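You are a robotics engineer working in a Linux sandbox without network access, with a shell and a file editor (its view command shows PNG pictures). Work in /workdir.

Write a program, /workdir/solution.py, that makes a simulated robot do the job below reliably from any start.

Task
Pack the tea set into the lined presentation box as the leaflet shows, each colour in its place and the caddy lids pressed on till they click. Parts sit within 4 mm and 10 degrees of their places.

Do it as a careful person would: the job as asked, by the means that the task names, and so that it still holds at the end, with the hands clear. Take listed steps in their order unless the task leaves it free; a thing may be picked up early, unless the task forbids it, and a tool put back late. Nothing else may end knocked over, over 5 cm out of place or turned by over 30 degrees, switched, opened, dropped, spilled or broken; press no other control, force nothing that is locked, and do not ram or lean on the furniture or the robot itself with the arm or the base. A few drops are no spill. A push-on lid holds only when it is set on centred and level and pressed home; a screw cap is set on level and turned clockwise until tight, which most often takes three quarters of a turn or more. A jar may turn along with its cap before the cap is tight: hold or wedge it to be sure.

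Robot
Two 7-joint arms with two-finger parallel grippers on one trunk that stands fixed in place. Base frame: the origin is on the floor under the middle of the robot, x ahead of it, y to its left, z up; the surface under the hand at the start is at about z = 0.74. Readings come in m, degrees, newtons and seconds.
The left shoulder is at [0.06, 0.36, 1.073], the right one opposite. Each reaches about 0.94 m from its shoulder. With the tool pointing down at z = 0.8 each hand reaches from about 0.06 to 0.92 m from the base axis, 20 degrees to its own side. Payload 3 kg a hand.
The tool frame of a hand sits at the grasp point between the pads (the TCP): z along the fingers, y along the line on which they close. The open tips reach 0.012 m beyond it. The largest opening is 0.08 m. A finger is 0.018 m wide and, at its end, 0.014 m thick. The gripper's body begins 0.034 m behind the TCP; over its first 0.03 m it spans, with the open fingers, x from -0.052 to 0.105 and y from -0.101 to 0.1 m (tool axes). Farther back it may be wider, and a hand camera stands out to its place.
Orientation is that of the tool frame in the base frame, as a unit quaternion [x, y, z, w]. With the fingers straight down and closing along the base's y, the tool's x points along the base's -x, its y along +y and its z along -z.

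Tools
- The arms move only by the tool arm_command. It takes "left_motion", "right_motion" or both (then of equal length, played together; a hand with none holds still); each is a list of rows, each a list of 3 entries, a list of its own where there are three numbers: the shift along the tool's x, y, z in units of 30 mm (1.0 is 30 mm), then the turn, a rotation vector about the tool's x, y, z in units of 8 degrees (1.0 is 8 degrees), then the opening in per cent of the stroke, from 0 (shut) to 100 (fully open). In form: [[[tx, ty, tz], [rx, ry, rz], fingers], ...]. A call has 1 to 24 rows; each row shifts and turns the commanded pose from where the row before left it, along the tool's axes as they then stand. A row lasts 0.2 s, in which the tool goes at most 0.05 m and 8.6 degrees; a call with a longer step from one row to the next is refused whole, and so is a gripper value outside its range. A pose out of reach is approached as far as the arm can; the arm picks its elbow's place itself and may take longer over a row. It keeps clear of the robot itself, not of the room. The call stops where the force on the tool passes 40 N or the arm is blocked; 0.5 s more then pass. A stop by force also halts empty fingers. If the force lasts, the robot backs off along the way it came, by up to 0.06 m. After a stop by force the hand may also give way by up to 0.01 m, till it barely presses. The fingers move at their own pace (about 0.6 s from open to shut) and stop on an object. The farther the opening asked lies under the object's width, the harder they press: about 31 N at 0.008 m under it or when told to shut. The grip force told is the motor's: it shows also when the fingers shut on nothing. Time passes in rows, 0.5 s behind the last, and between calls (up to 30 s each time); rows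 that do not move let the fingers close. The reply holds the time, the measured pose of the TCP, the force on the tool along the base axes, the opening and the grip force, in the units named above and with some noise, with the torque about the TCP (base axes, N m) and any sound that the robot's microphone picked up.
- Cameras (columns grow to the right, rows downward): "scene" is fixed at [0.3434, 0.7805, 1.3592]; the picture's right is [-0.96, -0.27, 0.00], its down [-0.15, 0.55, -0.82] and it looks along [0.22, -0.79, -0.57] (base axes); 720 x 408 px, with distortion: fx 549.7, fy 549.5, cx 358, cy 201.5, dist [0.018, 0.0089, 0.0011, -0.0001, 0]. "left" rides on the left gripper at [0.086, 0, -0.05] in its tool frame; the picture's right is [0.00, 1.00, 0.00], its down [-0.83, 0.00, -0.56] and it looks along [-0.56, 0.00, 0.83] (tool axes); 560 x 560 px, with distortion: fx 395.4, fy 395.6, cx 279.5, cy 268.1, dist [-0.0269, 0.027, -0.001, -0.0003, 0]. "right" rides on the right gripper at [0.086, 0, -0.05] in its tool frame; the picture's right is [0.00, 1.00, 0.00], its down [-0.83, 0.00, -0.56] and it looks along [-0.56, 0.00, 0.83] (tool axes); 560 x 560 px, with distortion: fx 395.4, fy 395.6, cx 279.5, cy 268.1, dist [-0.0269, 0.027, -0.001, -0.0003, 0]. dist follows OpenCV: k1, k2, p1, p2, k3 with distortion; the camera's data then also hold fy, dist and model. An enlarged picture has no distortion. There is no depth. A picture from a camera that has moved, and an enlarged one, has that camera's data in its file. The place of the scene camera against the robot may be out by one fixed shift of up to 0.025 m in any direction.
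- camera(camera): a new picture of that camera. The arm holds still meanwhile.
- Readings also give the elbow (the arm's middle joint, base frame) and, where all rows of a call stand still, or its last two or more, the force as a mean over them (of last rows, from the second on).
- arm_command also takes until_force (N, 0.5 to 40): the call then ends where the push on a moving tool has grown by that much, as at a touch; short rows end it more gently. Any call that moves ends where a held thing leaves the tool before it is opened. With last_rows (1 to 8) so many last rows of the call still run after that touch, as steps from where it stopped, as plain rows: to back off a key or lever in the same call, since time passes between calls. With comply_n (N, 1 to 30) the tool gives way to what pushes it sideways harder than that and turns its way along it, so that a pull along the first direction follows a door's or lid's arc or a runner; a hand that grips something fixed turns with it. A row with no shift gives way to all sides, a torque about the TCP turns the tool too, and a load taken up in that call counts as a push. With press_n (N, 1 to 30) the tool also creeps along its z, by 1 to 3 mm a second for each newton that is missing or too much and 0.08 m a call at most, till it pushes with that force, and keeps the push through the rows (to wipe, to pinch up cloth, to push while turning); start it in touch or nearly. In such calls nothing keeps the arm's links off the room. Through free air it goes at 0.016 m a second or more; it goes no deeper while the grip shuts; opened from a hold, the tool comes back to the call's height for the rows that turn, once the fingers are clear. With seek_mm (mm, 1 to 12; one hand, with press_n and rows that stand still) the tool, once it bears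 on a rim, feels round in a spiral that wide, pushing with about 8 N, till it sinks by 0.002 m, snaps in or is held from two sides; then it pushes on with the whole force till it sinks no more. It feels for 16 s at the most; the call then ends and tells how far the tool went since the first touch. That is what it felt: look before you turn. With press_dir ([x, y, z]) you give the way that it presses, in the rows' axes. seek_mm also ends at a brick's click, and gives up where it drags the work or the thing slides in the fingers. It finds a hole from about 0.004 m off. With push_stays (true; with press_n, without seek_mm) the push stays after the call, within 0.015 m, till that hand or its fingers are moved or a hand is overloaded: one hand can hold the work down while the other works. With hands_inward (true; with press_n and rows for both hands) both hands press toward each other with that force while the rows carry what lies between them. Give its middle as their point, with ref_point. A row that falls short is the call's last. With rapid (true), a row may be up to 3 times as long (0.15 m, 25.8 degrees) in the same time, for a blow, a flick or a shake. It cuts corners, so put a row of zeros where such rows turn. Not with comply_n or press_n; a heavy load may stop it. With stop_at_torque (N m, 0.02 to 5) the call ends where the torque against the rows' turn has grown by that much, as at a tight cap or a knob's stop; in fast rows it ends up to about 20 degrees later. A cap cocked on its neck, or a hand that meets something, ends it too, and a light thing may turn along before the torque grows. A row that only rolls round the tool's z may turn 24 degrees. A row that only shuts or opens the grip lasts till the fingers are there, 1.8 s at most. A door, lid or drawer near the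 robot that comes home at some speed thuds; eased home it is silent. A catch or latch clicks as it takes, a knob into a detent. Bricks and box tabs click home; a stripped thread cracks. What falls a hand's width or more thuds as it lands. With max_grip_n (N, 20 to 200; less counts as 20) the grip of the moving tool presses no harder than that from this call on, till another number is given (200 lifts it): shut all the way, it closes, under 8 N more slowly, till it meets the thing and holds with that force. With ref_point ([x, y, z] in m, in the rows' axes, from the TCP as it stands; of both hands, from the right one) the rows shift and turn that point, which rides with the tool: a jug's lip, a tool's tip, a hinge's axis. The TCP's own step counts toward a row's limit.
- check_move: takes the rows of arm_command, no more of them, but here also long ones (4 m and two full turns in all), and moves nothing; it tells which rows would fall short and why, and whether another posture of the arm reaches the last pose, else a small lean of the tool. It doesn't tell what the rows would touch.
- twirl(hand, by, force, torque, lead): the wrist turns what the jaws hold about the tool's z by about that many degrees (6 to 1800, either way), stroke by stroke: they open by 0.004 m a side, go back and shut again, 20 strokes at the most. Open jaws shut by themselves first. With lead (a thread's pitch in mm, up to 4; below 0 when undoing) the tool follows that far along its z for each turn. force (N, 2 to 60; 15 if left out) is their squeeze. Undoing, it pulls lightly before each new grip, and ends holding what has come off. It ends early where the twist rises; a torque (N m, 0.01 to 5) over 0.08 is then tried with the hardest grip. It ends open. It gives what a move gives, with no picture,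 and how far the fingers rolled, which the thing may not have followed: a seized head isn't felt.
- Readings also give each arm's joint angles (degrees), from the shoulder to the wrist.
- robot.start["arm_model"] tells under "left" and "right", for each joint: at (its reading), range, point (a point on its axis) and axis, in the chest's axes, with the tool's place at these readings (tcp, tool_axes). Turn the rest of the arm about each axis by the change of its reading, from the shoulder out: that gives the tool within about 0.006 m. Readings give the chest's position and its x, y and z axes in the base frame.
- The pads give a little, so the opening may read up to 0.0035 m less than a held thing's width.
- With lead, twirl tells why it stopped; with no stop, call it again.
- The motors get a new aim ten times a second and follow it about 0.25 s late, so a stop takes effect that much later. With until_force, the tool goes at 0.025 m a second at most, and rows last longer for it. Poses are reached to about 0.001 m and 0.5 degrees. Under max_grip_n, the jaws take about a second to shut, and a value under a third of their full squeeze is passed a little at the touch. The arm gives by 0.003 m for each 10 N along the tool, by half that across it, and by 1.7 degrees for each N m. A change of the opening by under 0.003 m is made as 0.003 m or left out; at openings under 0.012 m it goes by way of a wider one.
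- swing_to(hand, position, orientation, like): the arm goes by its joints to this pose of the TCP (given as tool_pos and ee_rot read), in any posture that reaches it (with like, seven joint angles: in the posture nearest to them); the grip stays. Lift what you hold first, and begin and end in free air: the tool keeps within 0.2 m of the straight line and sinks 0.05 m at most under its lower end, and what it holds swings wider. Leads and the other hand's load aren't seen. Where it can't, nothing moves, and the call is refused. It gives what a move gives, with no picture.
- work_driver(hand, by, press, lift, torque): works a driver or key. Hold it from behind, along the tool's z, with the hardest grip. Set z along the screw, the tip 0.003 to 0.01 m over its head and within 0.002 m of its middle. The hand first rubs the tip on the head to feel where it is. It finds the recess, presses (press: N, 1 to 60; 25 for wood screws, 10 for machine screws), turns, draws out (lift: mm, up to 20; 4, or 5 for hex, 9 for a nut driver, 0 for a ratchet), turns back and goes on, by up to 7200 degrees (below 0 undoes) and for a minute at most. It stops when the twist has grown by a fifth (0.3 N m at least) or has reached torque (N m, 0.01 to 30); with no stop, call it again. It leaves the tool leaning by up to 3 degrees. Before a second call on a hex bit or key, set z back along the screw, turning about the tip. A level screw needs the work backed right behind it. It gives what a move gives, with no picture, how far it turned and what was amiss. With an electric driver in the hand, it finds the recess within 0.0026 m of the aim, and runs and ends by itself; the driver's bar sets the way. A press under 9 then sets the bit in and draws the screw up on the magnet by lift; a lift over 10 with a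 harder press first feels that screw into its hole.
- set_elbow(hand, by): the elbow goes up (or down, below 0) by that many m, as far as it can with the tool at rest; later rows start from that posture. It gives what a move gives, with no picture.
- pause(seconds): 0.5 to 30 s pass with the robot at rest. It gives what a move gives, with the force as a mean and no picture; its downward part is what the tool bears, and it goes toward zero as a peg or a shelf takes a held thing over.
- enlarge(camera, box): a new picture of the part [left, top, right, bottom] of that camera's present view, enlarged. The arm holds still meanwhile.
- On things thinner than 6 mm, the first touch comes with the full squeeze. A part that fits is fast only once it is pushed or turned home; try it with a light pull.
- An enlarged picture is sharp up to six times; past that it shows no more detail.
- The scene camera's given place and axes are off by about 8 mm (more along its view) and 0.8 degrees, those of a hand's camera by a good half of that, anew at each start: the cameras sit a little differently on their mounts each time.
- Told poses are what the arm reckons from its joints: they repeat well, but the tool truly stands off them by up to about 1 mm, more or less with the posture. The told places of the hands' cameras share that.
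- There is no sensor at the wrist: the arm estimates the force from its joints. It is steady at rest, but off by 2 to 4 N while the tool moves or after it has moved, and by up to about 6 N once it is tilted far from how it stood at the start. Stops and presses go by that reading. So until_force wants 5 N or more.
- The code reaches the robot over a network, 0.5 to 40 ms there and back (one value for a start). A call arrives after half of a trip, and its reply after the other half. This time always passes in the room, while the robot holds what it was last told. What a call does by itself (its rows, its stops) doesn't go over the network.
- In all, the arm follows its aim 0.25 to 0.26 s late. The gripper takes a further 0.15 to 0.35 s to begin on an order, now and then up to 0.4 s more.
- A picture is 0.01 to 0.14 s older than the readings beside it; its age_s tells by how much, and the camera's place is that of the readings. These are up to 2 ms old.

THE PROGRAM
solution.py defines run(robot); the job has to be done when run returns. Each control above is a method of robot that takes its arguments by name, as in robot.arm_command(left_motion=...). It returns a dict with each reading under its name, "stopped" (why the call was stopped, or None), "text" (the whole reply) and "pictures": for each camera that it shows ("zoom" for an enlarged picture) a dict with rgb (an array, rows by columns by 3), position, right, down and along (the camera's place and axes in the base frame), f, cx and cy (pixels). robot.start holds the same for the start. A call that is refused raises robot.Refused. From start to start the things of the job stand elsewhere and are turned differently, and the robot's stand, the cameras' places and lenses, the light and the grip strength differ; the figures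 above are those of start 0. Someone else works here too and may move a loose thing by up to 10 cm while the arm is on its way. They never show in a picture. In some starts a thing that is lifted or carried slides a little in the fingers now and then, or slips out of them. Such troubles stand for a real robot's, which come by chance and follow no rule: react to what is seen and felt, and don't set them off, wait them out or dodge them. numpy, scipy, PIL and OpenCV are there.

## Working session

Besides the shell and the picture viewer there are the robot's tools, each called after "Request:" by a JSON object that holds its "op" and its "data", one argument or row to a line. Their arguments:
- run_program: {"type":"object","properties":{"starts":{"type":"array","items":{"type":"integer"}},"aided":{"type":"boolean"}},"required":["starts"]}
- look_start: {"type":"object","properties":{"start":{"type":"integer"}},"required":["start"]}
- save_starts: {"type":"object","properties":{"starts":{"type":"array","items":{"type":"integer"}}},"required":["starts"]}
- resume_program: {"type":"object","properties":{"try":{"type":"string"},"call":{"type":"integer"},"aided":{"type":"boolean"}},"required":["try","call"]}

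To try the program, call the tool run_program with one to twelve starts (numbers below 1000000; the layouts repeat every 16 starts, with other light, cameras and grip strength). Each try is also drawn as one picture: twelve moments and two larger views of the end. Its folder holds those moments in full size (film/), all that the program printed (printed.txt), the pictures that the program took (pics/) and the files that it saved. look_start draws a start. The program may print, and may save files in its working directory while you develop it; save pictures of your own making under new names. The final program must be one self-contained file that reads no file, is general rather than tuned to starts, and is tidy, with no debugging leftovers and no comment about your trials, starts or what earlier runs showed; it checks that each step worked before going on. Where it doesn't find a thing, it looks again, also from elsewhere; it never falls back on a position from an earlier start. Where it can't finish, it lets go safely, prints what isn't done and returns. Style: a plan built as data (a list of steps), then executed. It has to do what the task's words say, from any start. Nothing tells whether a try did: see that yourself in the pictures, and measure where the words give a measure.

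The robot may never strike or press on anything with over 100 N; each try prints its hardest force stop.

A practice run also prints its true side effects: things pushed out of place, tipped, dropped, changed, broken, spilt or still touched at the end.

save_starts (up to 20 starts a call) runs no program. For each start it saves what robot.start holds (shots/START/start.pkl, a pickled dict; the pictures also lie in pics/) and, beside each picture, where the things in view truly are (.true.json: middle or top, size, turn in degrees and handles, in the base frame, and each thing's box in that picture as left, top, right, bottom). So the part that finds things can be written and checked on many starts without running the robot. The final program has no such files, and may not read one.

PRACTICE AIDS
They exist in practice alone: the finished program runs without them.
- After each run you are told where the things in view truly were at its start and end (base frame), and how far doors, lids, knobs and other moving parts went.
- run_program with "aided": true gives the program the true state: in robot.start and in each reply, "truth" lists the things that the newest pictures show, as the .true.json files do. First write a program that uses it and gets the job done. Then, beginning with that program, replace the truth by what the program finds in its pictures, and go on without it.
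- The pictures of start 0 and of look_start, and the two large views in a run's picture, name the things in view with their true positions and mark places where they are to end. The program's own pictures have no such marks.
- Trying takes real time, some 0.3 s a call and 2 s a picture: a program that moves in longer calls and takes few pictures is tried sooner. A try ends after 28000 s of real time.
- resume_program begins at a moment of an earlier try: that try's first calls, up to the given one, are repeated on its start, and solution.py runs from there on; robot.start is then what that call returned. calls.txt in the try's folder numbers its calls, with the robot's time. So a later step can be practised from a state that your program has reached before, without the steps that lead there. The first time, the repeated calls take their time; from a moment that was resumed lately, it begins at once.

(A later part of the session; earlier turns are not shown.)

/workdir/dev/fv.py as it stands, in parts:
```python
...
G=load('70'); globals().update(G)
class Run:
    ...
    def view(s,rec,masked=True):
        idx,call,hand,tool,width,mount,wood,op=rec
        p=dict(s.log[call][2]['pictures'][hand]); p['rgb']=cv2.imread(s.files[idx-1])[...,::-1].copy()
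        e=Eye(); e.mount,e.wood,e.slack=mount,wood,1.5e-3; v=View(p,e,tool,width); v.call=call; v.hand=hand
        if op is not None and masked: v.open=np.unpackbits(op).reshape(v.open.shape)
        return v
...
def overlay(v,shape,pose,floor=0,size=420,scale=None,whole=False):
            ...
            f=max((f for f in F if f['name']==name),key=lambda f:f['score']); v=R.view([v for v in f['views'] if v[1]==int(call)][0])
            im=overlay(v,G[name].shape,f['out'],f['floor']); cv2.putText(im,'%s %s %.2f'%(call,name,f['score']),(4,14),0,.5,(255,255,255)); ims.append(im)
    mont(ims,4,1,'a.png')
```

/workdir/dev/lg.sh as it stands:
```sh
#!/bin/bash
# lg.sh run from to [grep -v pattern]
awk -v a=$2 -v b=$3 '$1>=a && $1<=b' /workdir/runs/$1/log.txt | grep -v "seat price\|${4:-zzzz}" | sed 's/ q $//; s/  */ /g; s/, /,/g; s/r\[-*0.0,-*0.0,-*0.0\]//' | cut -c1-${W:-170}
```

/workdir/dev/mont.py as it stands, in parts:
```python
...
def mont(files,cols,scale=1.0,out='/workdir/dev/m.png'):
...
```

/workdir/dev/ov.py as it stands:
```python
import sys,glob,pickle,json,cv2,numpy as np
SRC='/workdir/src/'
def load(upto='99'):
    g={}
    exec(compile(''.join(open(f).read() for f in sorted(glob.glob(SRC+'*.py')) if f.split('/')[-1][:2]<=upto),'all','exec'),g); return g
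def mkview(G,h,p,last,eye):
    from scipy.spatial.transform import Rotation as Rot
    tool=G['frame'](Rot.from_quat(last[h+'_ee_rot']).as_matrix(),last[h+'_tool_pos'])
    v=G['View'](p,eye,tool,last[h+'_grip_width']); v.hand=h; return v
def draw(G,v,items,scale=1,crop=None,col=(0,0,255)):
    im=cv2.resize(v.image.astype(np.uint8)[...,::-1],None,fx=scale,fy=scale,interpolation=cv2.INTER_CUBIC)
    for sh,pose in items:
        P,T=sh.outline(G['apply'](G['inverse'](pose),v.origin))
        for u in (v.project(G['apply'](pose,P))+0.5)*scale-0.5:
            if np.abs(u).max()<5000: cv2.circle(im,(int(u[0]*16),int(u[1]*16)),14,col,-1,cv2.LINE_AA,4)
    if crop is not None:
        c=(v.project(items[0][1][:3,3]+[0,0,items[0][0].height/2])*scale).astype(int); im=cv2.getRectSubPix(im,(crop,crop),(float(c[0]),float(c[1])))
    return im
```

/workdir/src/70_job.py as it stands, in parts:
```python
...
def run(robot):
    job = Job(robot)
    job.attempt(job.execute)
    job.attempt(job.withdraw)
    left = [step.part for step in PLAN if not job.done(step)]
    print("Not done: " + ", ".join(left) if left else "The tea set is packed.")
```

```bash
cd /workdir; n=$(grep "CHOOSE coaster 2" runs/016_start17/log.txt | head -1 | awk '{print $1}'); dev/lg.sh 016_start17 $n 312; echo;  n=$(grep "TROUBLE the pot lid" runs/016_start17/log.txt | head -1 | awk '{print $1}'); dev/lg.sh 016_start17 $((n-14)) $((n+22)) "move\|CUP\|COASTER\|CADDY\|BOX\|STRAI\|SCOOP"
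```

```text
 279 529.0 fit CUP pic [279] score 0.86 seen 1.00 d[0.4,0.2,0.0] 
 279 529.0 fit CUP pic [279] score 0.96 seen 1.00 d[0.7,0.9,-4.3] 
 279 529.0 == CHOOSE coaster 2 right direct price 6.3 [0.759,-0.271,0.795] [-102.0,-0.0,0.0] open 70.0 1.4s
 280 533.8 l move n14 z 338.6 err [0.6,1.8,-1.4] 0.4deg w 54.5 F [0.1,-0.7,-2.9] q [-13.0,-38.0,-6.0,153.0,-4.0,65.0,-16.0]
 281 537.7 r move n17 z 124.4 err [0.6,0.1,-0.6] 0.0deg w 69.9 F [-0.5,-0.3,0.4] q [13.0,42.0,-7.0,89.0,6.0,50.0,106.0]
 282 537.7 fit COASTER pic [282] score 0.85 seen 0.84 d[-0.4,0.4,0.0] r[0.0,0.0,-0.4]
 282 537.7 final coaster 2 right direct price 5.2 [0.758,-0.271,0.795] [-102.0,-0.0,0.0] open 70.0 0.1s
 283 540.3 r feel n10 z 81.4 err [0.4,0.3,0.4] 0.1deg w 69.9 F [-1.2,0.4,1.9]
 284 542.8 r feel n10 z 54.7 err [-0.5,0.1,-0.3] 0.1deg w 69.9 F [-0.1,0.3,2.7]
 285 544.6 r move n1 z 54.6 err [-0.1,-0.1,-0.1] 0.0deg w 53.2 F [0.2,0.5,2.0]
 286 546.1 r move n5 z 84.4 err [0.3,0.0,-0.2] 0.0deg w 53.2 F [-0.5,1.1,-1.2]
 288 554.2 r move n35 z 102.5 err [-0.2,-0.5,0.3] 0.2deg w 52.9 F [-1.5,-1.3,1.4] q [5.0,46.0,27.0,90.0,-25.0,50.0,-48.0]
 289 554.2 fit COASTER pic [289] score 0.36 seen 0.78 held d[0.1,-0.0,-0.6] r[0.0,-0.7,-0.3]
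 289 554.2 fit COASTER pic [289] score 0.43 seen 0.82 held d[-3.4,-0.1,3.6] r[0.0,20.3,0.1]
 289 554.2 fit COASTER pic [289] score 0.36 seen 0.82 held d[11.3,-0.2,-12.6] r[-0.0,24.3,-0.4]
 289 554.2 !! TROUBLE the coaster 2 did not go in
 290 554.2 fit COASTER pic [290] score 0.37 seen 0.78 held d[0.1,0.0,-0.7] r[0.0,-0.7,-0.2]
 290 554.2 fit COASTER pic [290] score 0.55 seen 0.84 held d[-2.0,0.0,11.1] r[0.0,4.7,0.0]
 290 554.2 fit COASTER pic [290] score 0.31 seen 0.79 held d[10.7,-0.2,-13.8] r[0.0,23.2,-0.1]
 292 560.8 r move n27 z 110.8 err [-0.6,-1.4,-0.1] 0.1deg w 52.9 F [0.5,-0.4,2.0] q [-28.0,29.0,59.0,134.0,-40.0,42.0,-159.0]
 293 562.9 r feel n8 z 74.7 err [0.3,-0.2,-0.2] 0.1deg w 52.9 F [-0.1,-0.1,1.4]
 294 565.0 r feel n9 STOP z 63.5 err [0.5,0.1,7.6] 0.1deg w 52.9 F [-1.3,-0.8,2.1]
 295 566.1 r move n1 z 63.5 err [0.0,0.0,0.0] 0.0deg w 65.9 F [-1.5,-0.6,1.9]
 296 568.2 r move n8 z 133.3 err [-0.5,0.5,-0.2] 0.0deg w 65.9 F [0.1,0.0,0.0]
 296 568.2 == CHOOSE coaster 1 right direct price 4.9 [0.754,-0.295,0.799] [168.0,-14.0,-0.0] open 17.0 1.3s
 297 573.2 r move n16 z 129.3 err [-0.0,-0.8,0.5] 0.1deg w 16.5 F [-0.3,-0.9,1.2] q [-26.0,42.0,35.0,101.0,-45.0,37.0,-133.0]
 298 573.2 fit COASTER pic [298] score 0.97 seen 1.00 d[-0.4,0.8,0.0] r[0.0,0.0,0.3]
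 298 573.2 final coaster 1 right direct price 3.9 [0.753,-0.295,0.799] [168.0,-14.0,-0.0] open 17.0 0.2s
 299 575.8 r feel n10 z 84.9 err [-0.4,-0.1,0.1] 0.4deg w 16.5 F [0.5,1.1,1.5]
 300 578.4 r feel n10 z 58.5 err [-0.5,0.7,-0.3] 0.2deg w 16.5 F [-0.8,0.0,1.8]
 301 579.5 r move n1 z 58.5 err [0.0,-0.3,0.0] 0.0deg w 6.2 F [0.2,0.4,1.6]
 302 581.0 r move n5 z 88.6 err [0.0,0.2,0.1] 0.0deg w 6.2 F [-0.7,0.9,-0.8]
 303 584.3 r move n14 z 106.9 err [0.0,-0.4,0.8] 0.4deg w 6.2 F [0.2,-0.1,0.5] q [-1.0,47.0,36.0,96.0,-51.0,40.0,-119.0]
 304 584.3 fit COASTER pic [304] score 0.81 seen 0.63 held d[-0.5,-0.1,0.6] r[0.0,0.7,-0.0]
 304 584.3 fit COASTER pic [304] score 0.89 seen 0.63 held d[0.5,-0.1,-0.5] r[0.0,0.3,-0.0]
 304 584.3 fit BOX pic [304] score 0.99 seen 0.20 d[-0.0,-0.2,0.1] 
 305 586.1 r feel n6 z 83.5 err [-0.8,0.6,0.2] 0.3deg w 6.2 F [1.3,-1.3,2.4]
 306 589.1 r feel n12 STOP z 63.8 err [-0.1,-0.4,3.0] 0.2deg w 6.2 F [0.8,1.5,3.1]
 307 590.2 r move n1 z 63.8 err [0.0,-0.1,0.0] 0.0deg w 19.2 F [0.8,1.1,2.6]
 308 592.3 r move n8 z 133.3 err [-0.7,0.0,-0.5] 0.0deg w 19.2 F [-0.6,-0.4,-0.2]
 309 592.3 fit COASTER pic [309] score 0.93 seen 1.00 d[-0.8,0.0,0.0] r[0.0,0.0,0.3]
 309 592.3 fit COASTER pic [309] score 0.92 seen 1.00 d[-0.8,-0.5,-2.0] r[0.0,0.0,0.3]
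 309 592.3 == CHOOSE coaster 2 right direct price 3.0 [0.465,-0.09,0.792] [130.0,-0.0,0.0] open 17.0 1.9s
 310 595.4 TEXT right hand out of reach,approached as far as the arm can: row 1
 311 597.9 r move n10 z 121.8 err [0.2,-1.0,-0.2] 0.5deg w 16.2 F [0.2,0.3,0.5] q [6.0,13.0,26.0,140.0,-12.0,29.0,-88.0]
 312 597.9 fit COASTER pic [312] score 0.35 seen 1.00 d[2.5,2.4,0.0] r[0.0,0.0,-1.7]
 312 597.9 !! TROUBLE the coaster 2 is not where it was

 463 882.8 TEXT left hand out of reach,approached as far as the arm can: row 1
 467 889.5 STOCK 7s table 0.74 lost ['coaster 2'] box [0.6915,0.0455,0.7403]
 467 889.5 fit POT_LID pic [462,465,467] score 0.65 seen 3.00 d[0.3,0.5,0.0] r[0.0,0.0,4.4]
 467 889.5 fit POT_LID pic [462,465,467] score 0.73 seen 3.00 d[-0.1,-0.0,0.0] r[0.0,0.0,0.2]
 467 889.5 fit POT_LID pic [462,465,467] score 0.63 seen 3.00 d[0.2,-0.2,-1.5] r[0.0,0.0,4.7]
 467 889.5 fit POT_LID pic [462,465,467] score 0.70 seen 3.00 d[-0.0,0.2,-0.6] r[0.0,0.0,-1.6]
 474 910.1 fit POT_LID pic [469,471,474] score 0.74 seen 3.00 d[0.2,0.4,0.0] r[0.0,0.0,1.7]
 474 910.1 fit POT_LID pic [469,471,474] score 0.73 seen 3.00 d[-0.2,0.4,-2.2] r[0.0,0.0,1.1]
 474 910.1 fit POT_LID pic [469,471,474] score 0.77 seen 1.00 d[-0.4,0.0,0.0] r[0.0,0.0,2.5]
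 474 910.1 !! TROUBLE the pot lid does not sit right
 474 910.1 == CHOOSE pot lid left direct price 0.6 [0.756,0.073,0.819] [-34.0,-0.0,0.0] open 26.5 0.0s
 476 912.8 fit POT_LID pic [476] score 0.00 seen 0.00 d[0.0,0.0,0.0] 
 476 912.8 !! TROUBLE the pot lid is not where it was
 483 925.0 STOCK 3s table 0.74 lost ['pot lid','coaster 2'] box [0.6916,0.0457,0.7402]
```

```bash
cd /workdir/dev; export OMP_NUM_THREADS=1 OPENBLAS_NUM_THREADS=1; python3 fv.py 016_start17 282 289 290 312 467:POT_LID 469:POT_LID 471:POT_LID 474:POT_LID; python3 -c "
import cv2; im=cv2.imread('a.png'); cv2.imwrite('a.png',cv2.resize(im,None,fx=.8,fy=.8,interpolation=cv2.INTER_AREA))"
```

```text
(no output)
```

View /workdir/dev/a.png

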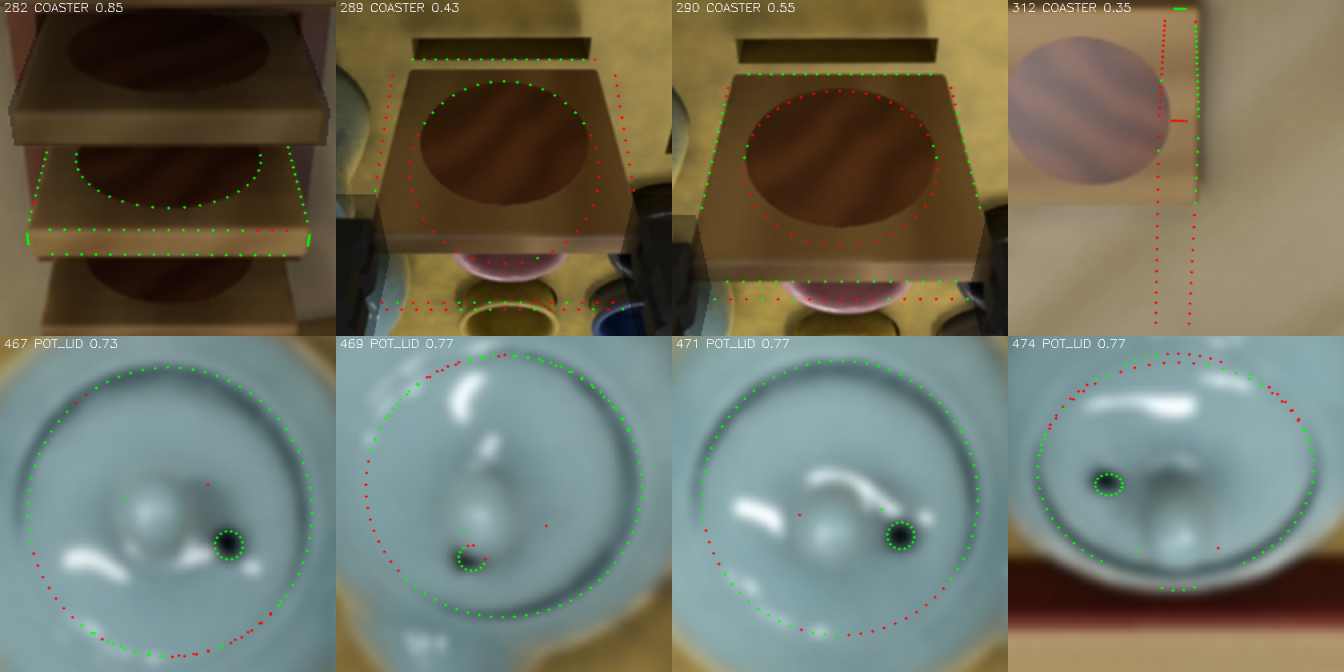

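```bash
cd /workdir; dev/lg.sh 016_start21 166 178; echo; dev/lg.sh 016_start18 44 100 "move"; echo;  dev/lg.sh 016_start18 342 349; echo; n=$(grep "CHOOSE pot lid" runs/016_start22/log.txt | head -1 | awk '{print $1}');  dev/lg.sh 016_start22 $n $((n+16)) move
```

```text
 166 328.8 l move n31 z 80.8 err [-0.4,0.8,-0.3] 0.2deg w 45.0 F [0.4,-0.1,0.1] q [40.0,25.0,-13.0,128.0,10.0,27.0,59.0]
 167 328.8 fit CUP pic [167] score 0.87 seen 0.73 held d[1.1,-0.4,-0.1] r[-0.0,-0.2,-0.0]
 167 328.8 fit BOX pic [167] score 0.98 seen 0.11 d[0.4,0.0,0.4] 
 168 333.0 l move n18 z 80.6 err [-0.0,-0.3,-0.5] 0.2deg w 45.0 F [-1.2,-0.9,-0.3] q [22.0,24.0,3.0,128.0,-2.0,26.0,-13.0]
 169 333.0 fit CUP pic [169] score 0.80 seen 0.72 held d[0.1,-0.4,-0.4] r[0.0,-0.5,-0.0]
 169 333.0 fit CUP pic [169] score 0.82 seen 0.73 held d[-0.5,-0.4,0.3] r[0.0,0.1,0.0]
 169 333.0 fit CUP pic [169] score 0.82 seen 0.73 held d[-0.5,-0.4,0.3] r[0.0,0.1,-0.0]
 169 333.0 fit BOX pic [169] score 0.95 seen 0.10 d[-0.3,-0.2,-0.0] 
 170 337.8 l move n20 z 80.5 err [-0.6,-0.0,0.1] 0.3deg w 45.0 F [-0.2,-0.7,0.5] q [2.0,26.0,22.0,127.0,-18.0,30.0,-102.0]
 171 337.8 fit CUP pic [171] score 0.89 seen 0.73 held d[-0.9,0.6,0.6] r[-0.0,0.7,0.0]
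 171 337.8 fit BOX pic [171] score 0.99 seen 0.17 d[-0.5,0.3,-0.0] 
 171 337.8 !! TROUBLE the green cup did not go in
 172 339.7 l move n6 z 120.2 err [-0.4,0.5,0.2] 0.6deg w 45.0 F [-1.1,1.2,0.0]
 173 339.7 fit CUP pic [173] score 0.88 seen 0.72 held d[-0.2,0.2,0.1] r[-0.0,-0.1,-0.0]
 174 345.4 l move n24 z 78.2 err [1.1,-0.9,-0.9] 0.3deg w 45.0 F [0.2,-0.8,-1.0] q [41.0,18.0,4.0,140.0,-6.0,21.0,50.0]
 175 347.6 l feel n8 z 42.6 err [0.1,-0.3,-0.5] 0.2deg w 45.0 F [-0.2,-0.2,-0.4]
 176 350.1 l feel n9 STOP z 28.7 err [-0.7,-0.2,4.6] 0.3deg w 45.0 F [-2.0,-1.2,1.0]
 177 351.0 l move n1 z 28.7 err [0.0,0.0,0.0] 0.1deg w 60.0 F [-1.9,-1.2,0.4]
 178 353.1 l move n8 z 98.5 err [-0.1,0.1,-0.2] 0.1deg w 60.0 F [-1.0,-0.7,-1.4]
 178 353.1 == CHOOSE green cup left direct price 2.1 [0.405,0.015,0.768] [0.0,-0.0,0.0] open 66.0 0.1s

 44 92.0 fit PITCHER pic [44] score 0.95 seen 1.00 d[-0.5,-0.3,0.0] r[0.0,0.0,0.2]
 44 92.0 fit PITCHER pic [44] score 0.94 seen 1.00 d[-0.2,-0.3,-2.7] r[0.0,0.0,0.2]
 44 92.0 == CHOOSE teapot left RELAY price 14.7 [0.912,0.369,0.771] [2.0,21.0,-0.0] open 79.2 0.8s
 46 96.7 fit TEAPOT pic [46] score 0.77 seen 1.00 d[0.0,-0.3,0.0] r[0.0,0.0,0.5]
 46 96.7 final teapot left RELAY price 13.8 [0.912,0.369,0.771] [3.0,21.0,0.0] open 79.2 0.5s
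 47 99.7 l feel n10 z 57.2 err [0.3,-0.5,0.3] 0.2deg w 78.9 F [-0.4,-0.5,0.6]
 48 102.2 l feel n10 z 29.8 err [-0.3,0.7,-1.1] 0.5deg w 78.9 F [-2.6,-0.3,0.5]
 51 105.3 fit TEAPOT pic [51] score 0.67 seen 0.61 held d[-0.8,0.3,-0.8] r[-0.0,-0.4,-0.1]
 51 105.3 fit TEAPOT pic [51] score 0.70 seen 0.56 held d[1.9,0.4,-3.9] r[-0.0,-0.8,-0.0]
 51 105.3 fit TEAPOT pic [51] score 0.82 seen 0.53 held d[2.0,0.6,-5.0] r[-0.1,-1.2,-0.3]
 54 117.1 l feel n9 z 40.9 err [0.3,-0.4,0.0] 0.4deg w 61.5 F [-2.4,1.4,-1.9]
 55 119.2 l feel n9 STOP z 30.4 err [1.0,-0.5,8.5] 0.5deg w 61.5 F [-1.3,0.7,0.6]
 57 122.5 == CHOOSE teapot left direct price 1.0 [0.435,-0.075,0.768] [-192.0,-0.0,0.0] open 79.2 0.0s
 58 124.4 TEXT left hand out of reach,approached as far as the arm can: row 1
 60 126.8 fit TEAPOT pic [60] score 0.45 seen 1.00 d[2.7,-4.0,0.0] r[0.0,0.0,3.7]
 60 126.8 fit TEAPOT pic [60] score 0.71 seen 1.00 d[-1.8,2.6,0.0] r[0.0,0.0,-1.7]
 62 130.0 fit TEAPOT pic [62] score 0.67 seen 1.00 d[0.2,0.6,0.0] r[0.0,0.0,-0.2]
 62 130.0 fit TEAPOT pic [62] score 0.80 seen 1.00 d[-0.0,0.0,0.0] r[0.0,0.0,-4.0]
 62 130.0 final teapot left direct price 0.5 [0.439,-0.068,0.768] [-119.0,-0.0,0.0] open 79.2 0.2s
 63 132.7 l feel n10 z 54.5 err [-0.4,-0.1,0.0] 0.4deg w 79.5 F [0.3,-0.3,-0.2]
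 64 135.2 l feel n10 z 28.1 err [0.1,0.1,-0.4] 0.4deg w 79.5 F [-1.9,0.2,0.2]
 69 145.3 fit TEAPOT pic [69] score 0.90 seen 0.18 held d[0.8,0.8,-1.0] r[-0.0,-0.3,0.9]
 69 145.3 fit BOX pic [69] score 0.99 seen 0.11 d[0.5,-0.4,-0.2] 
 70 147.1 l feel n6 z 57.7 err [0.2,0.1,0.4] 0.2deg w 62.1 F [-0.3,-1.0,0.3]
 71 150.1 l feel n12 STOP z 41.8 err [0.9,0.0,7.0] 0.3deg w 62.1 F [-0.3,0.3,0.0]
 73 153.3 TEXT left hand out of reach,approached as far as the arm can: row 1
 75 154.8 fit TEAPOT pic [75] score 0.83 seen 0.20 held d[0.2,0.0,0.3] r[-0.0,-0.1,0.8]
 75 154.8 fit TEAPOT pic [75] score 0.82 seen 0.23 held d[-1.4,0.0,2.3] r[-0.0,1.8,0.2]
 75 154.8 fit TEAPOT pic [75] score 0.81 seen 0.20 held d[1.0,-0.1,-0.6] r[0.0,-2.7,-1.0]
 75 154.8 fit BOX pic [75] score 0.98 seen 0.11 d[0.0,0.0,-0.3] 
 76 156.7 l feel n6 z 58.1 err [-0.1,-0.4,0.6] 0.2deg w 62.1 F [-0.1,-1.0,-1.7]
 77 159.6 l feel n13 STOP z 41.7 err [0.1,-0.2,6.7] 0.3deg w 62.1 F [-0.9,-0.6,-0.6]
 78 176.7 TEXT the left tool went since the first touch: [0.0026,-0.0027,-0.0016]
 78 176.7 l feel n1 z 39.8 err [2.9,-2.9,-1.9] 1.5deg w 62.1 F [-0.3,6.0,5.6]
 82 182.0 fit TEAPOT pic [82] score 0.54 seen 1.00 d[3.1,2.3,0.0] r[0.0,0.0,-0.7]
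 82 182.0 fit TEAPOT pic [82] score 0.62 seen 1.00 d[3.0,2.7,-1.0] r[0.0,0.0,0.9]
 88 192.8 fit BOX pic [84,86,88] score 0.98 seen 2.49 d[-0.8,2.7,-0.5] r[0.0,0.0,-0.3]
 88 192.8 fit TEAPOT pic [84,86,88] score 0.64 seen 3.00 d[3.2,0.7,0.0] r[0.0,0.0,-1.7]
 88 192.8 fit TEAPOT pic [84,86,88] score 0.70 seen 3.00 d[-0.1,-0.0,0.0] r[0.0,0.0,0.5]
 88 192.8 fit TEAPOT pic [84,86,88] score 0.63 seen 3.00 d[3.0,0.7,-2.0] r[0.0,0.0,-1.8]
 88 192.8 fit TEAPOT pic [84,86,88] score 0.72 seen 3.00 d[-0.0,-0.1,0.4] r[0.0,0.0,0.3]
 88 192.8 fit TEAPOT pic [84,86,88] score 0.70 seen 3.00 d[0.2,-0.3,0.0] r[0.0,0.0,-0.3]
 88 192.8 !! TROUBLE the teapot does not sit right
 88 192.8 == CHOOSE teapot left direct price 2.4 [0.746,0.075,0.781] [-27.0,-0.0,0.0] open 73.2 0.1s
 90 198.4 fit TEAPOT pic [90] score 0.59 seen 1.00 d[1.6,1.4,0.0] r[0.0,0.0,-3.0]
 90 198.4 final teapot left direct price 1.4 [0.748,0.074,0.781] [-30.0,-0.0,0.0] open 73.2 0.1s
 91 201.3 l feel n11 z 66.7 err [0.1,0.3,-0.3] 0.2deg w 73.1 F [-1.4,0.2,-0.1]
 92 203.8 l feel n10 z 42.0 err [-0.4,0.1,1.0] 0.6deg w 73.1 F [-1.1,-2.6,-1.0]
 96 209.1 fit TEAPOT pic [96] score 0.66 seen 0.41 held d[1.0,-0.4,-0.3] r[0.0,0.7,2.8]
 96 209.1 fit TEAPOT pic [96] score 0.68 seen 0.40 held d[1.0,-0.4,-0.4] r[0.0,1.5,2.5]
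 96 209.1 fit TEAPOT pic [96] score 0.71 seen 0.39 held d[1.1,-0.4,-0.6] r[0.0,1.7,2.1]
 96 209.1 fit BOX pic [96] score 0.98 seen 0.11 d[-0.2,-0.0,-0.3] 
 97 211.1 l feel n7 z 61.4 err [0.2,0.3,0.5] 0.4deg w 60.6 F [-2.2,-0.9,-2.2]
 98 214.1 l feel n12 z 41.1 err [0.1,-0.5,2.7] 0.3deg w 60.6 F [-2.0,2.7,1.5]

 342 662.2 r move n1 z 62.0 err [0.0,-1.0,-0.1] 0.0deg w 10.1 F [-1.6,-1.3,0.5]
 343 664.3 r move n8 z 131.7 err [-0.6,0.0,-0.3] 0.0deg w 10.1 F [-1.9,-0.5,-2.4]
 344 664.3 fit COASTER pic [344] score 0.89 seen 1.00 d[0.2,0.0,0.0] 
 344 664.3 fit COASTER pic [344] score 0.92 seen 1.00 d[0.2,1.0,-0.9] 
 344 664.3 == CHOOSE coaster 1 right direct price 9.2 [0.757,-0.275,0.797] [7.0,-0.0,0.0] open 17.0 0.3s
 345 666.6 r move n7 z 127.9 err [-0.4,-0.2,0.9] 0.2deg w 17.1 F [-0.7,-1.4,0.1]
 346 666.6 fit COASTER pic [346] score 0.97 seen 1.00 d[-1.2,1.2,0.0] r[0.0,0.0,0.5]
 346 666.6 final coaster 1 right direct price 8.5 [0.756,-0.276,0.797] [7.0,-0.0,0.0] open 17.0 0.2s
 347 669.1 r feel n10 STOP z 101.1 err [0.6,0.6,18.1] 0.5deg w 17.1 F [-1.0,-0.3,0.4]
 347 669.1 !! TROUBLE the hand met something above the coaster 1
 348 671.1 r move n7 z 242.9 err [0.4,-1.5,-0.4] 0.6deg w 79.5 F [-2.0,-1.4,-1.3]

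 71 154.5 fit STRAINER pic [71] score 0.77 seen 1.00 d[1.2,0.4,0.0] 
 71 154.5 fit STRAINER pic [71] score 0.87 seen 1.00 d[0.5,0.2,-2.0] 
 71 154.5 == CHOOSE pot lid left direct price 3.0 [0.818,0.042,0.769] [-193.0,-14.0,0.0] open 26.5 0.1s
 72 156.7 TEXT right hand out of reach,approached as far as the arm can: row 1
 77 170.2 fit POT_LID pic [77] score 0.94 seen 1.00 d[0.5,-0.3,0.0] r[0.0,0.0,-1.4]
 77 170.2 final pot lid left direct price 1.6 [0.818,0.042,0.769] [-194.0,-14.0,0.0] open 26.5 0.1s
 78 172.9 l feel n10 z 56.0 err [0.7,-0.3,0.7] 0.6deg w 26.9 F [-0.4,0.2,1.0]
 79 175.4 l feel n10 z 28.8 err [-0.0,0.2,-0.5] 0.2deg w 26.9 F [0.0,-0.7,0.2]
 82 179.1 TEXT left hand out of reach,approached as far as the arm can: row 1
 84 183.9 fit POT_LID pic [84] score 0.82 seen 0.62 held d[0.8,-0.1,1.2] r[0.0,-0.2,-0.0]
 84 183.9 fit POT_LID pic [84] score 0.86 seen 0.60 held d[2.4,-0.1,0.7] r[0.0,-4.0,-0.0]
 84 183.9 fit POT_LID pic [84] score 0.90 seen 0.52 held d[5.2,-0.1,-0.3] r[-0.0,-9.5,0.2]
 84 183.9 fit TEAPOT pic [84] score 0.78 seen 0.74 d[0.0,-0.8,1.1] r[0.0,0.0,0.1]
 86 186.2 fit POT_LID pic [86] score 0.89 seen 0.52 held d[-0.1,-0.1,0.3] r[0.1,-0.4,-0.1]
 86 186.2 fit TEAPOT pic [86] score 0.83 seen 0.66 d[-0.2,-0.1,0.7] r[0.0,0.0,0.9]
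 87 187.8 l feel n5 z 93.0 err [-0.6,-0.3,-0.1] 0.3deg w 10.9 F [-1.1,1.4,2.1]
```

```bash
cd /workdir/dev; export OMP_NUM_THREADS=1 OPENBLAS_NUM_THREADS=1; cat > fm.py <<'E'
"""fm.py run:call[:kind] ...  -> a.png (small)"""
from fv import *
ims=[]; Rs={}
for a in sys.argv[1:]:
    run,call,*k=a.split(':'); run=glob.glob('/workdir/runs/*_start'+run)[-1] if run.isdigit() and 0 else sorted(glob.glob('/workdir/runs/*_start'+run))[-1] if run.isdigit() else run
    R=Rs.setdefault(run,None) or Run(run); Rs[run]=R
    F=[f for f in R.fits if f['views'] and any(v[1]==int(call) for v in f['views']) and (not k or k[0]=='raw' or f['name']==k[0])]
    if k and k[0]=='raw':
        n=sum(1 for e in R.log[1:int(call)+1] if e[2].get('pictures')); im=cv2.resize(cv2.imread(R.files[n-1]),(336,336),interpolation=cv2.INTER_AREA); cv2.putText(im,a,(4,14),0,.5,(255,255,255)); ims.append(im); continue
    for name in dict.fromkeys(f['name'] for f in F):
        f=max((f for f in F if f['name']==name),key=lambda f:f['score']); v=R.view([v for v in f['views'] if v[1]==int(call)][0])
        im=overlay(v,G[name].shape,f['out'],f['floor'],size=336); cv2.putText(im,'%s %s %.2f'%(a,name,f['score']),(4,14),0,.45,(255,255,255)); ims.append(im)
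mont(ims,4,1,'a.png')
E
python3 fm.py 18:51:TEAPOT 18:62:TEAPOT 18:69:TEAPOT 18:69:raw 18:82:TEAPOT 18:96:TEAPOT 18:346:raw 22:77:POT_LID 22:84:POT_LID 22:84:TEAPOT 22:86:POT_LID 22:91; ./lg.sh 016_start22 87 92
```

```text
 87 187.8 l feel n5 z 93.0 err [-0.6,-0.3,-0.1] 0.3deg w 10.9 F [-1.1,1.4,2.1]
 88 190.4 l feel n9 STOP z 80.7 err [0.4,0.0,4.6] 0.1deg w 10.9 F [0.2,1.6,2.2]
 89 191.3 l move n1 z 80.7 err [0.0,0.0,0.0] 0.0deg w 22.8 F [0.0,1.3,1.8]
 90 193.4 l move n8 z 150.3 err [-0.2,0.2,-0.4] 0.2deg w 22.8 F [-0.9,1.3,0.6]
 91 193.4 fit POT_LID pic [91] score 0.78 seen 1.00 d[0.1,-2.0,0.0] 
 91 193.4 fit POT_LID pic [91] score 0.58 seen 1.00 d[-0.3,0.2,-1.1] r[0.0,0.0,2.1]
 91 193.4 fit POT_LID pic [91] score 0.63 seen 1.00 d[0.7,-0.4,1.0] r[0.0,0.0,-0.8]
 91 193.4 == CHOOSE red caddy right direct price 1.1 [0.545,-0.309,0.782] [-0.0,-0.0,0.0] open 64.0 0.0s
 92 197.9 l move n17 z 339.3 err [-0.4,0.1,-0.7] 0.4deg w 22.8 F [-1.3,0.9,-0.5] q [-0.0,-40.0,-17.0,153.0,-12.0,67.0,-9.0]
```

View /workdir/dev/a.png

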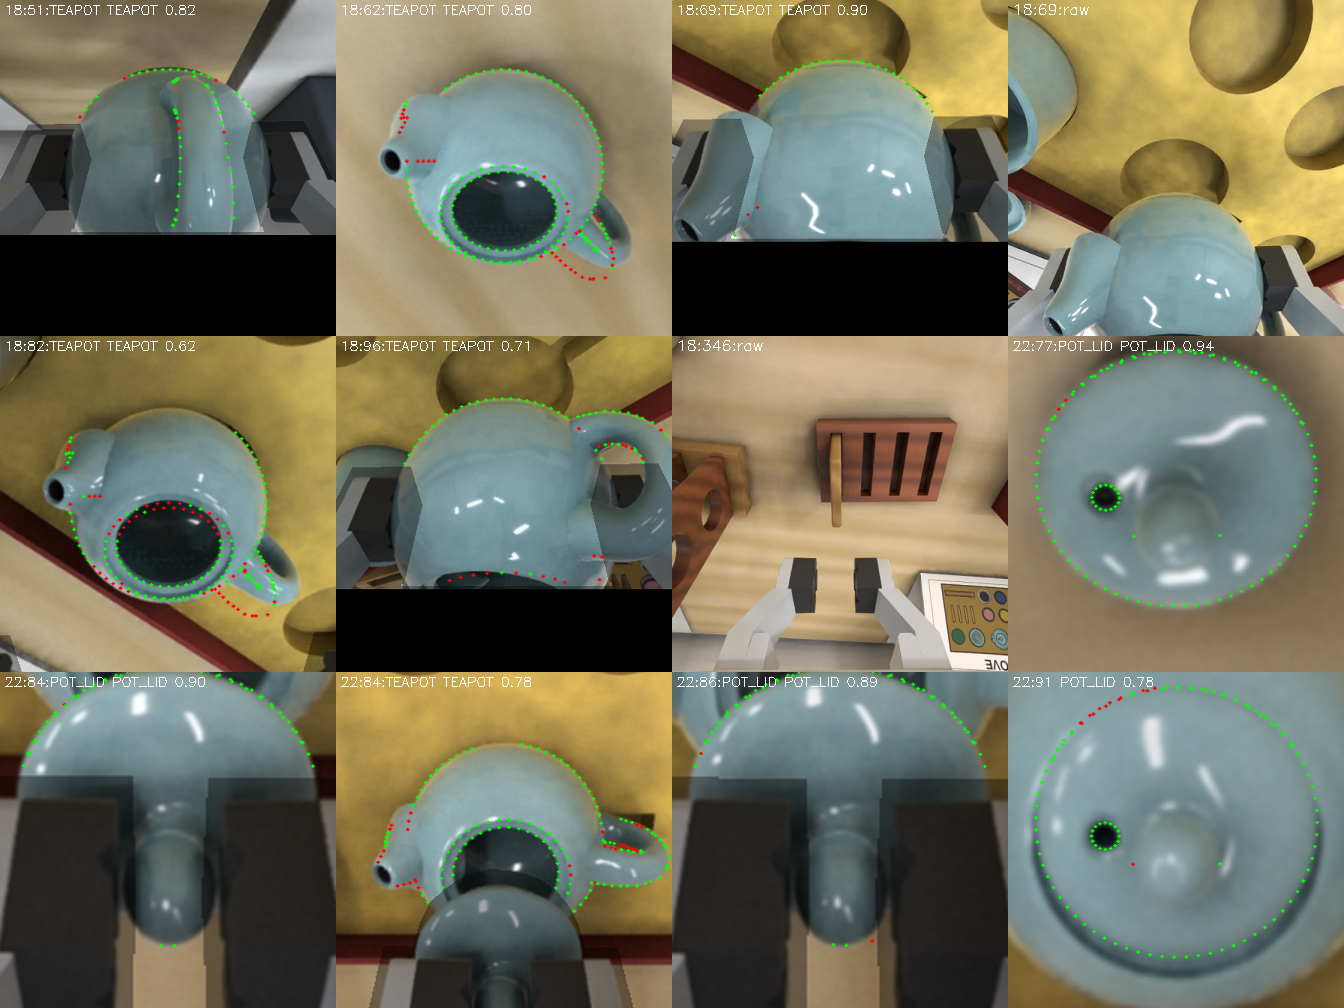

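```bash
cd /workdir/dev; python3 - <<'E'
import cv2,glob,numpy as np
fs=sorted(glob.glob('/workdir/runs/016_start18/pics/*'))
fs=[f for f in fs if f.endswith('png')]
print(fs[:16])
a=cv2.imread([f for f in fs if 'scene' in f][0]) if any('scene' in f for f in fs) else cv2.imread('/workdir/runs/016_start18/film/00_0s.png')
r=[f for f in fs if 'right' in f and not f.split('/')[-1].startswith('000')]
b=[cv2.resize(cv2.imread(f),(408,408)) for f in (r[1],r[5])]
cv2.imwrite('a.png',np.hstack([cv2.resize(a,(720,408))]+b))
E
```

```text
['/workdir/runs/016_start18/pics/000_left.png', '/workdir/runs/016_start18/pics/000_right.png', '/workdir/runs/016_start18/pics/000_scene.png', '/workdir/runs/016_start18/pics/003_left.png', '/workdir/runs/016_start18/pics/006_left.png', '/workdir/runs/016_start18/pics/008_left.png', '/workdir/runs/016_start18/pics/010_left.png', '/workdir/runs/016_start18/pics/013_left.png', '/workdir/runs/016_start18/pics/015_left.png', '/workdir/runs/016_start18/pics/021_right.png', '/workdir/runs/016_start18/pics/024_right.png', '/workdir/runs/016_start18/pics/026_right.png', '/workdir/runs/016_start18/pics/028_right.png', '/workdir/runs/016_start18/pics/031_right.png', '/workdir/runs/016_start18/pics/033_right.png', '/workdir/runs/016_start18/pics/040_left.png']
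```

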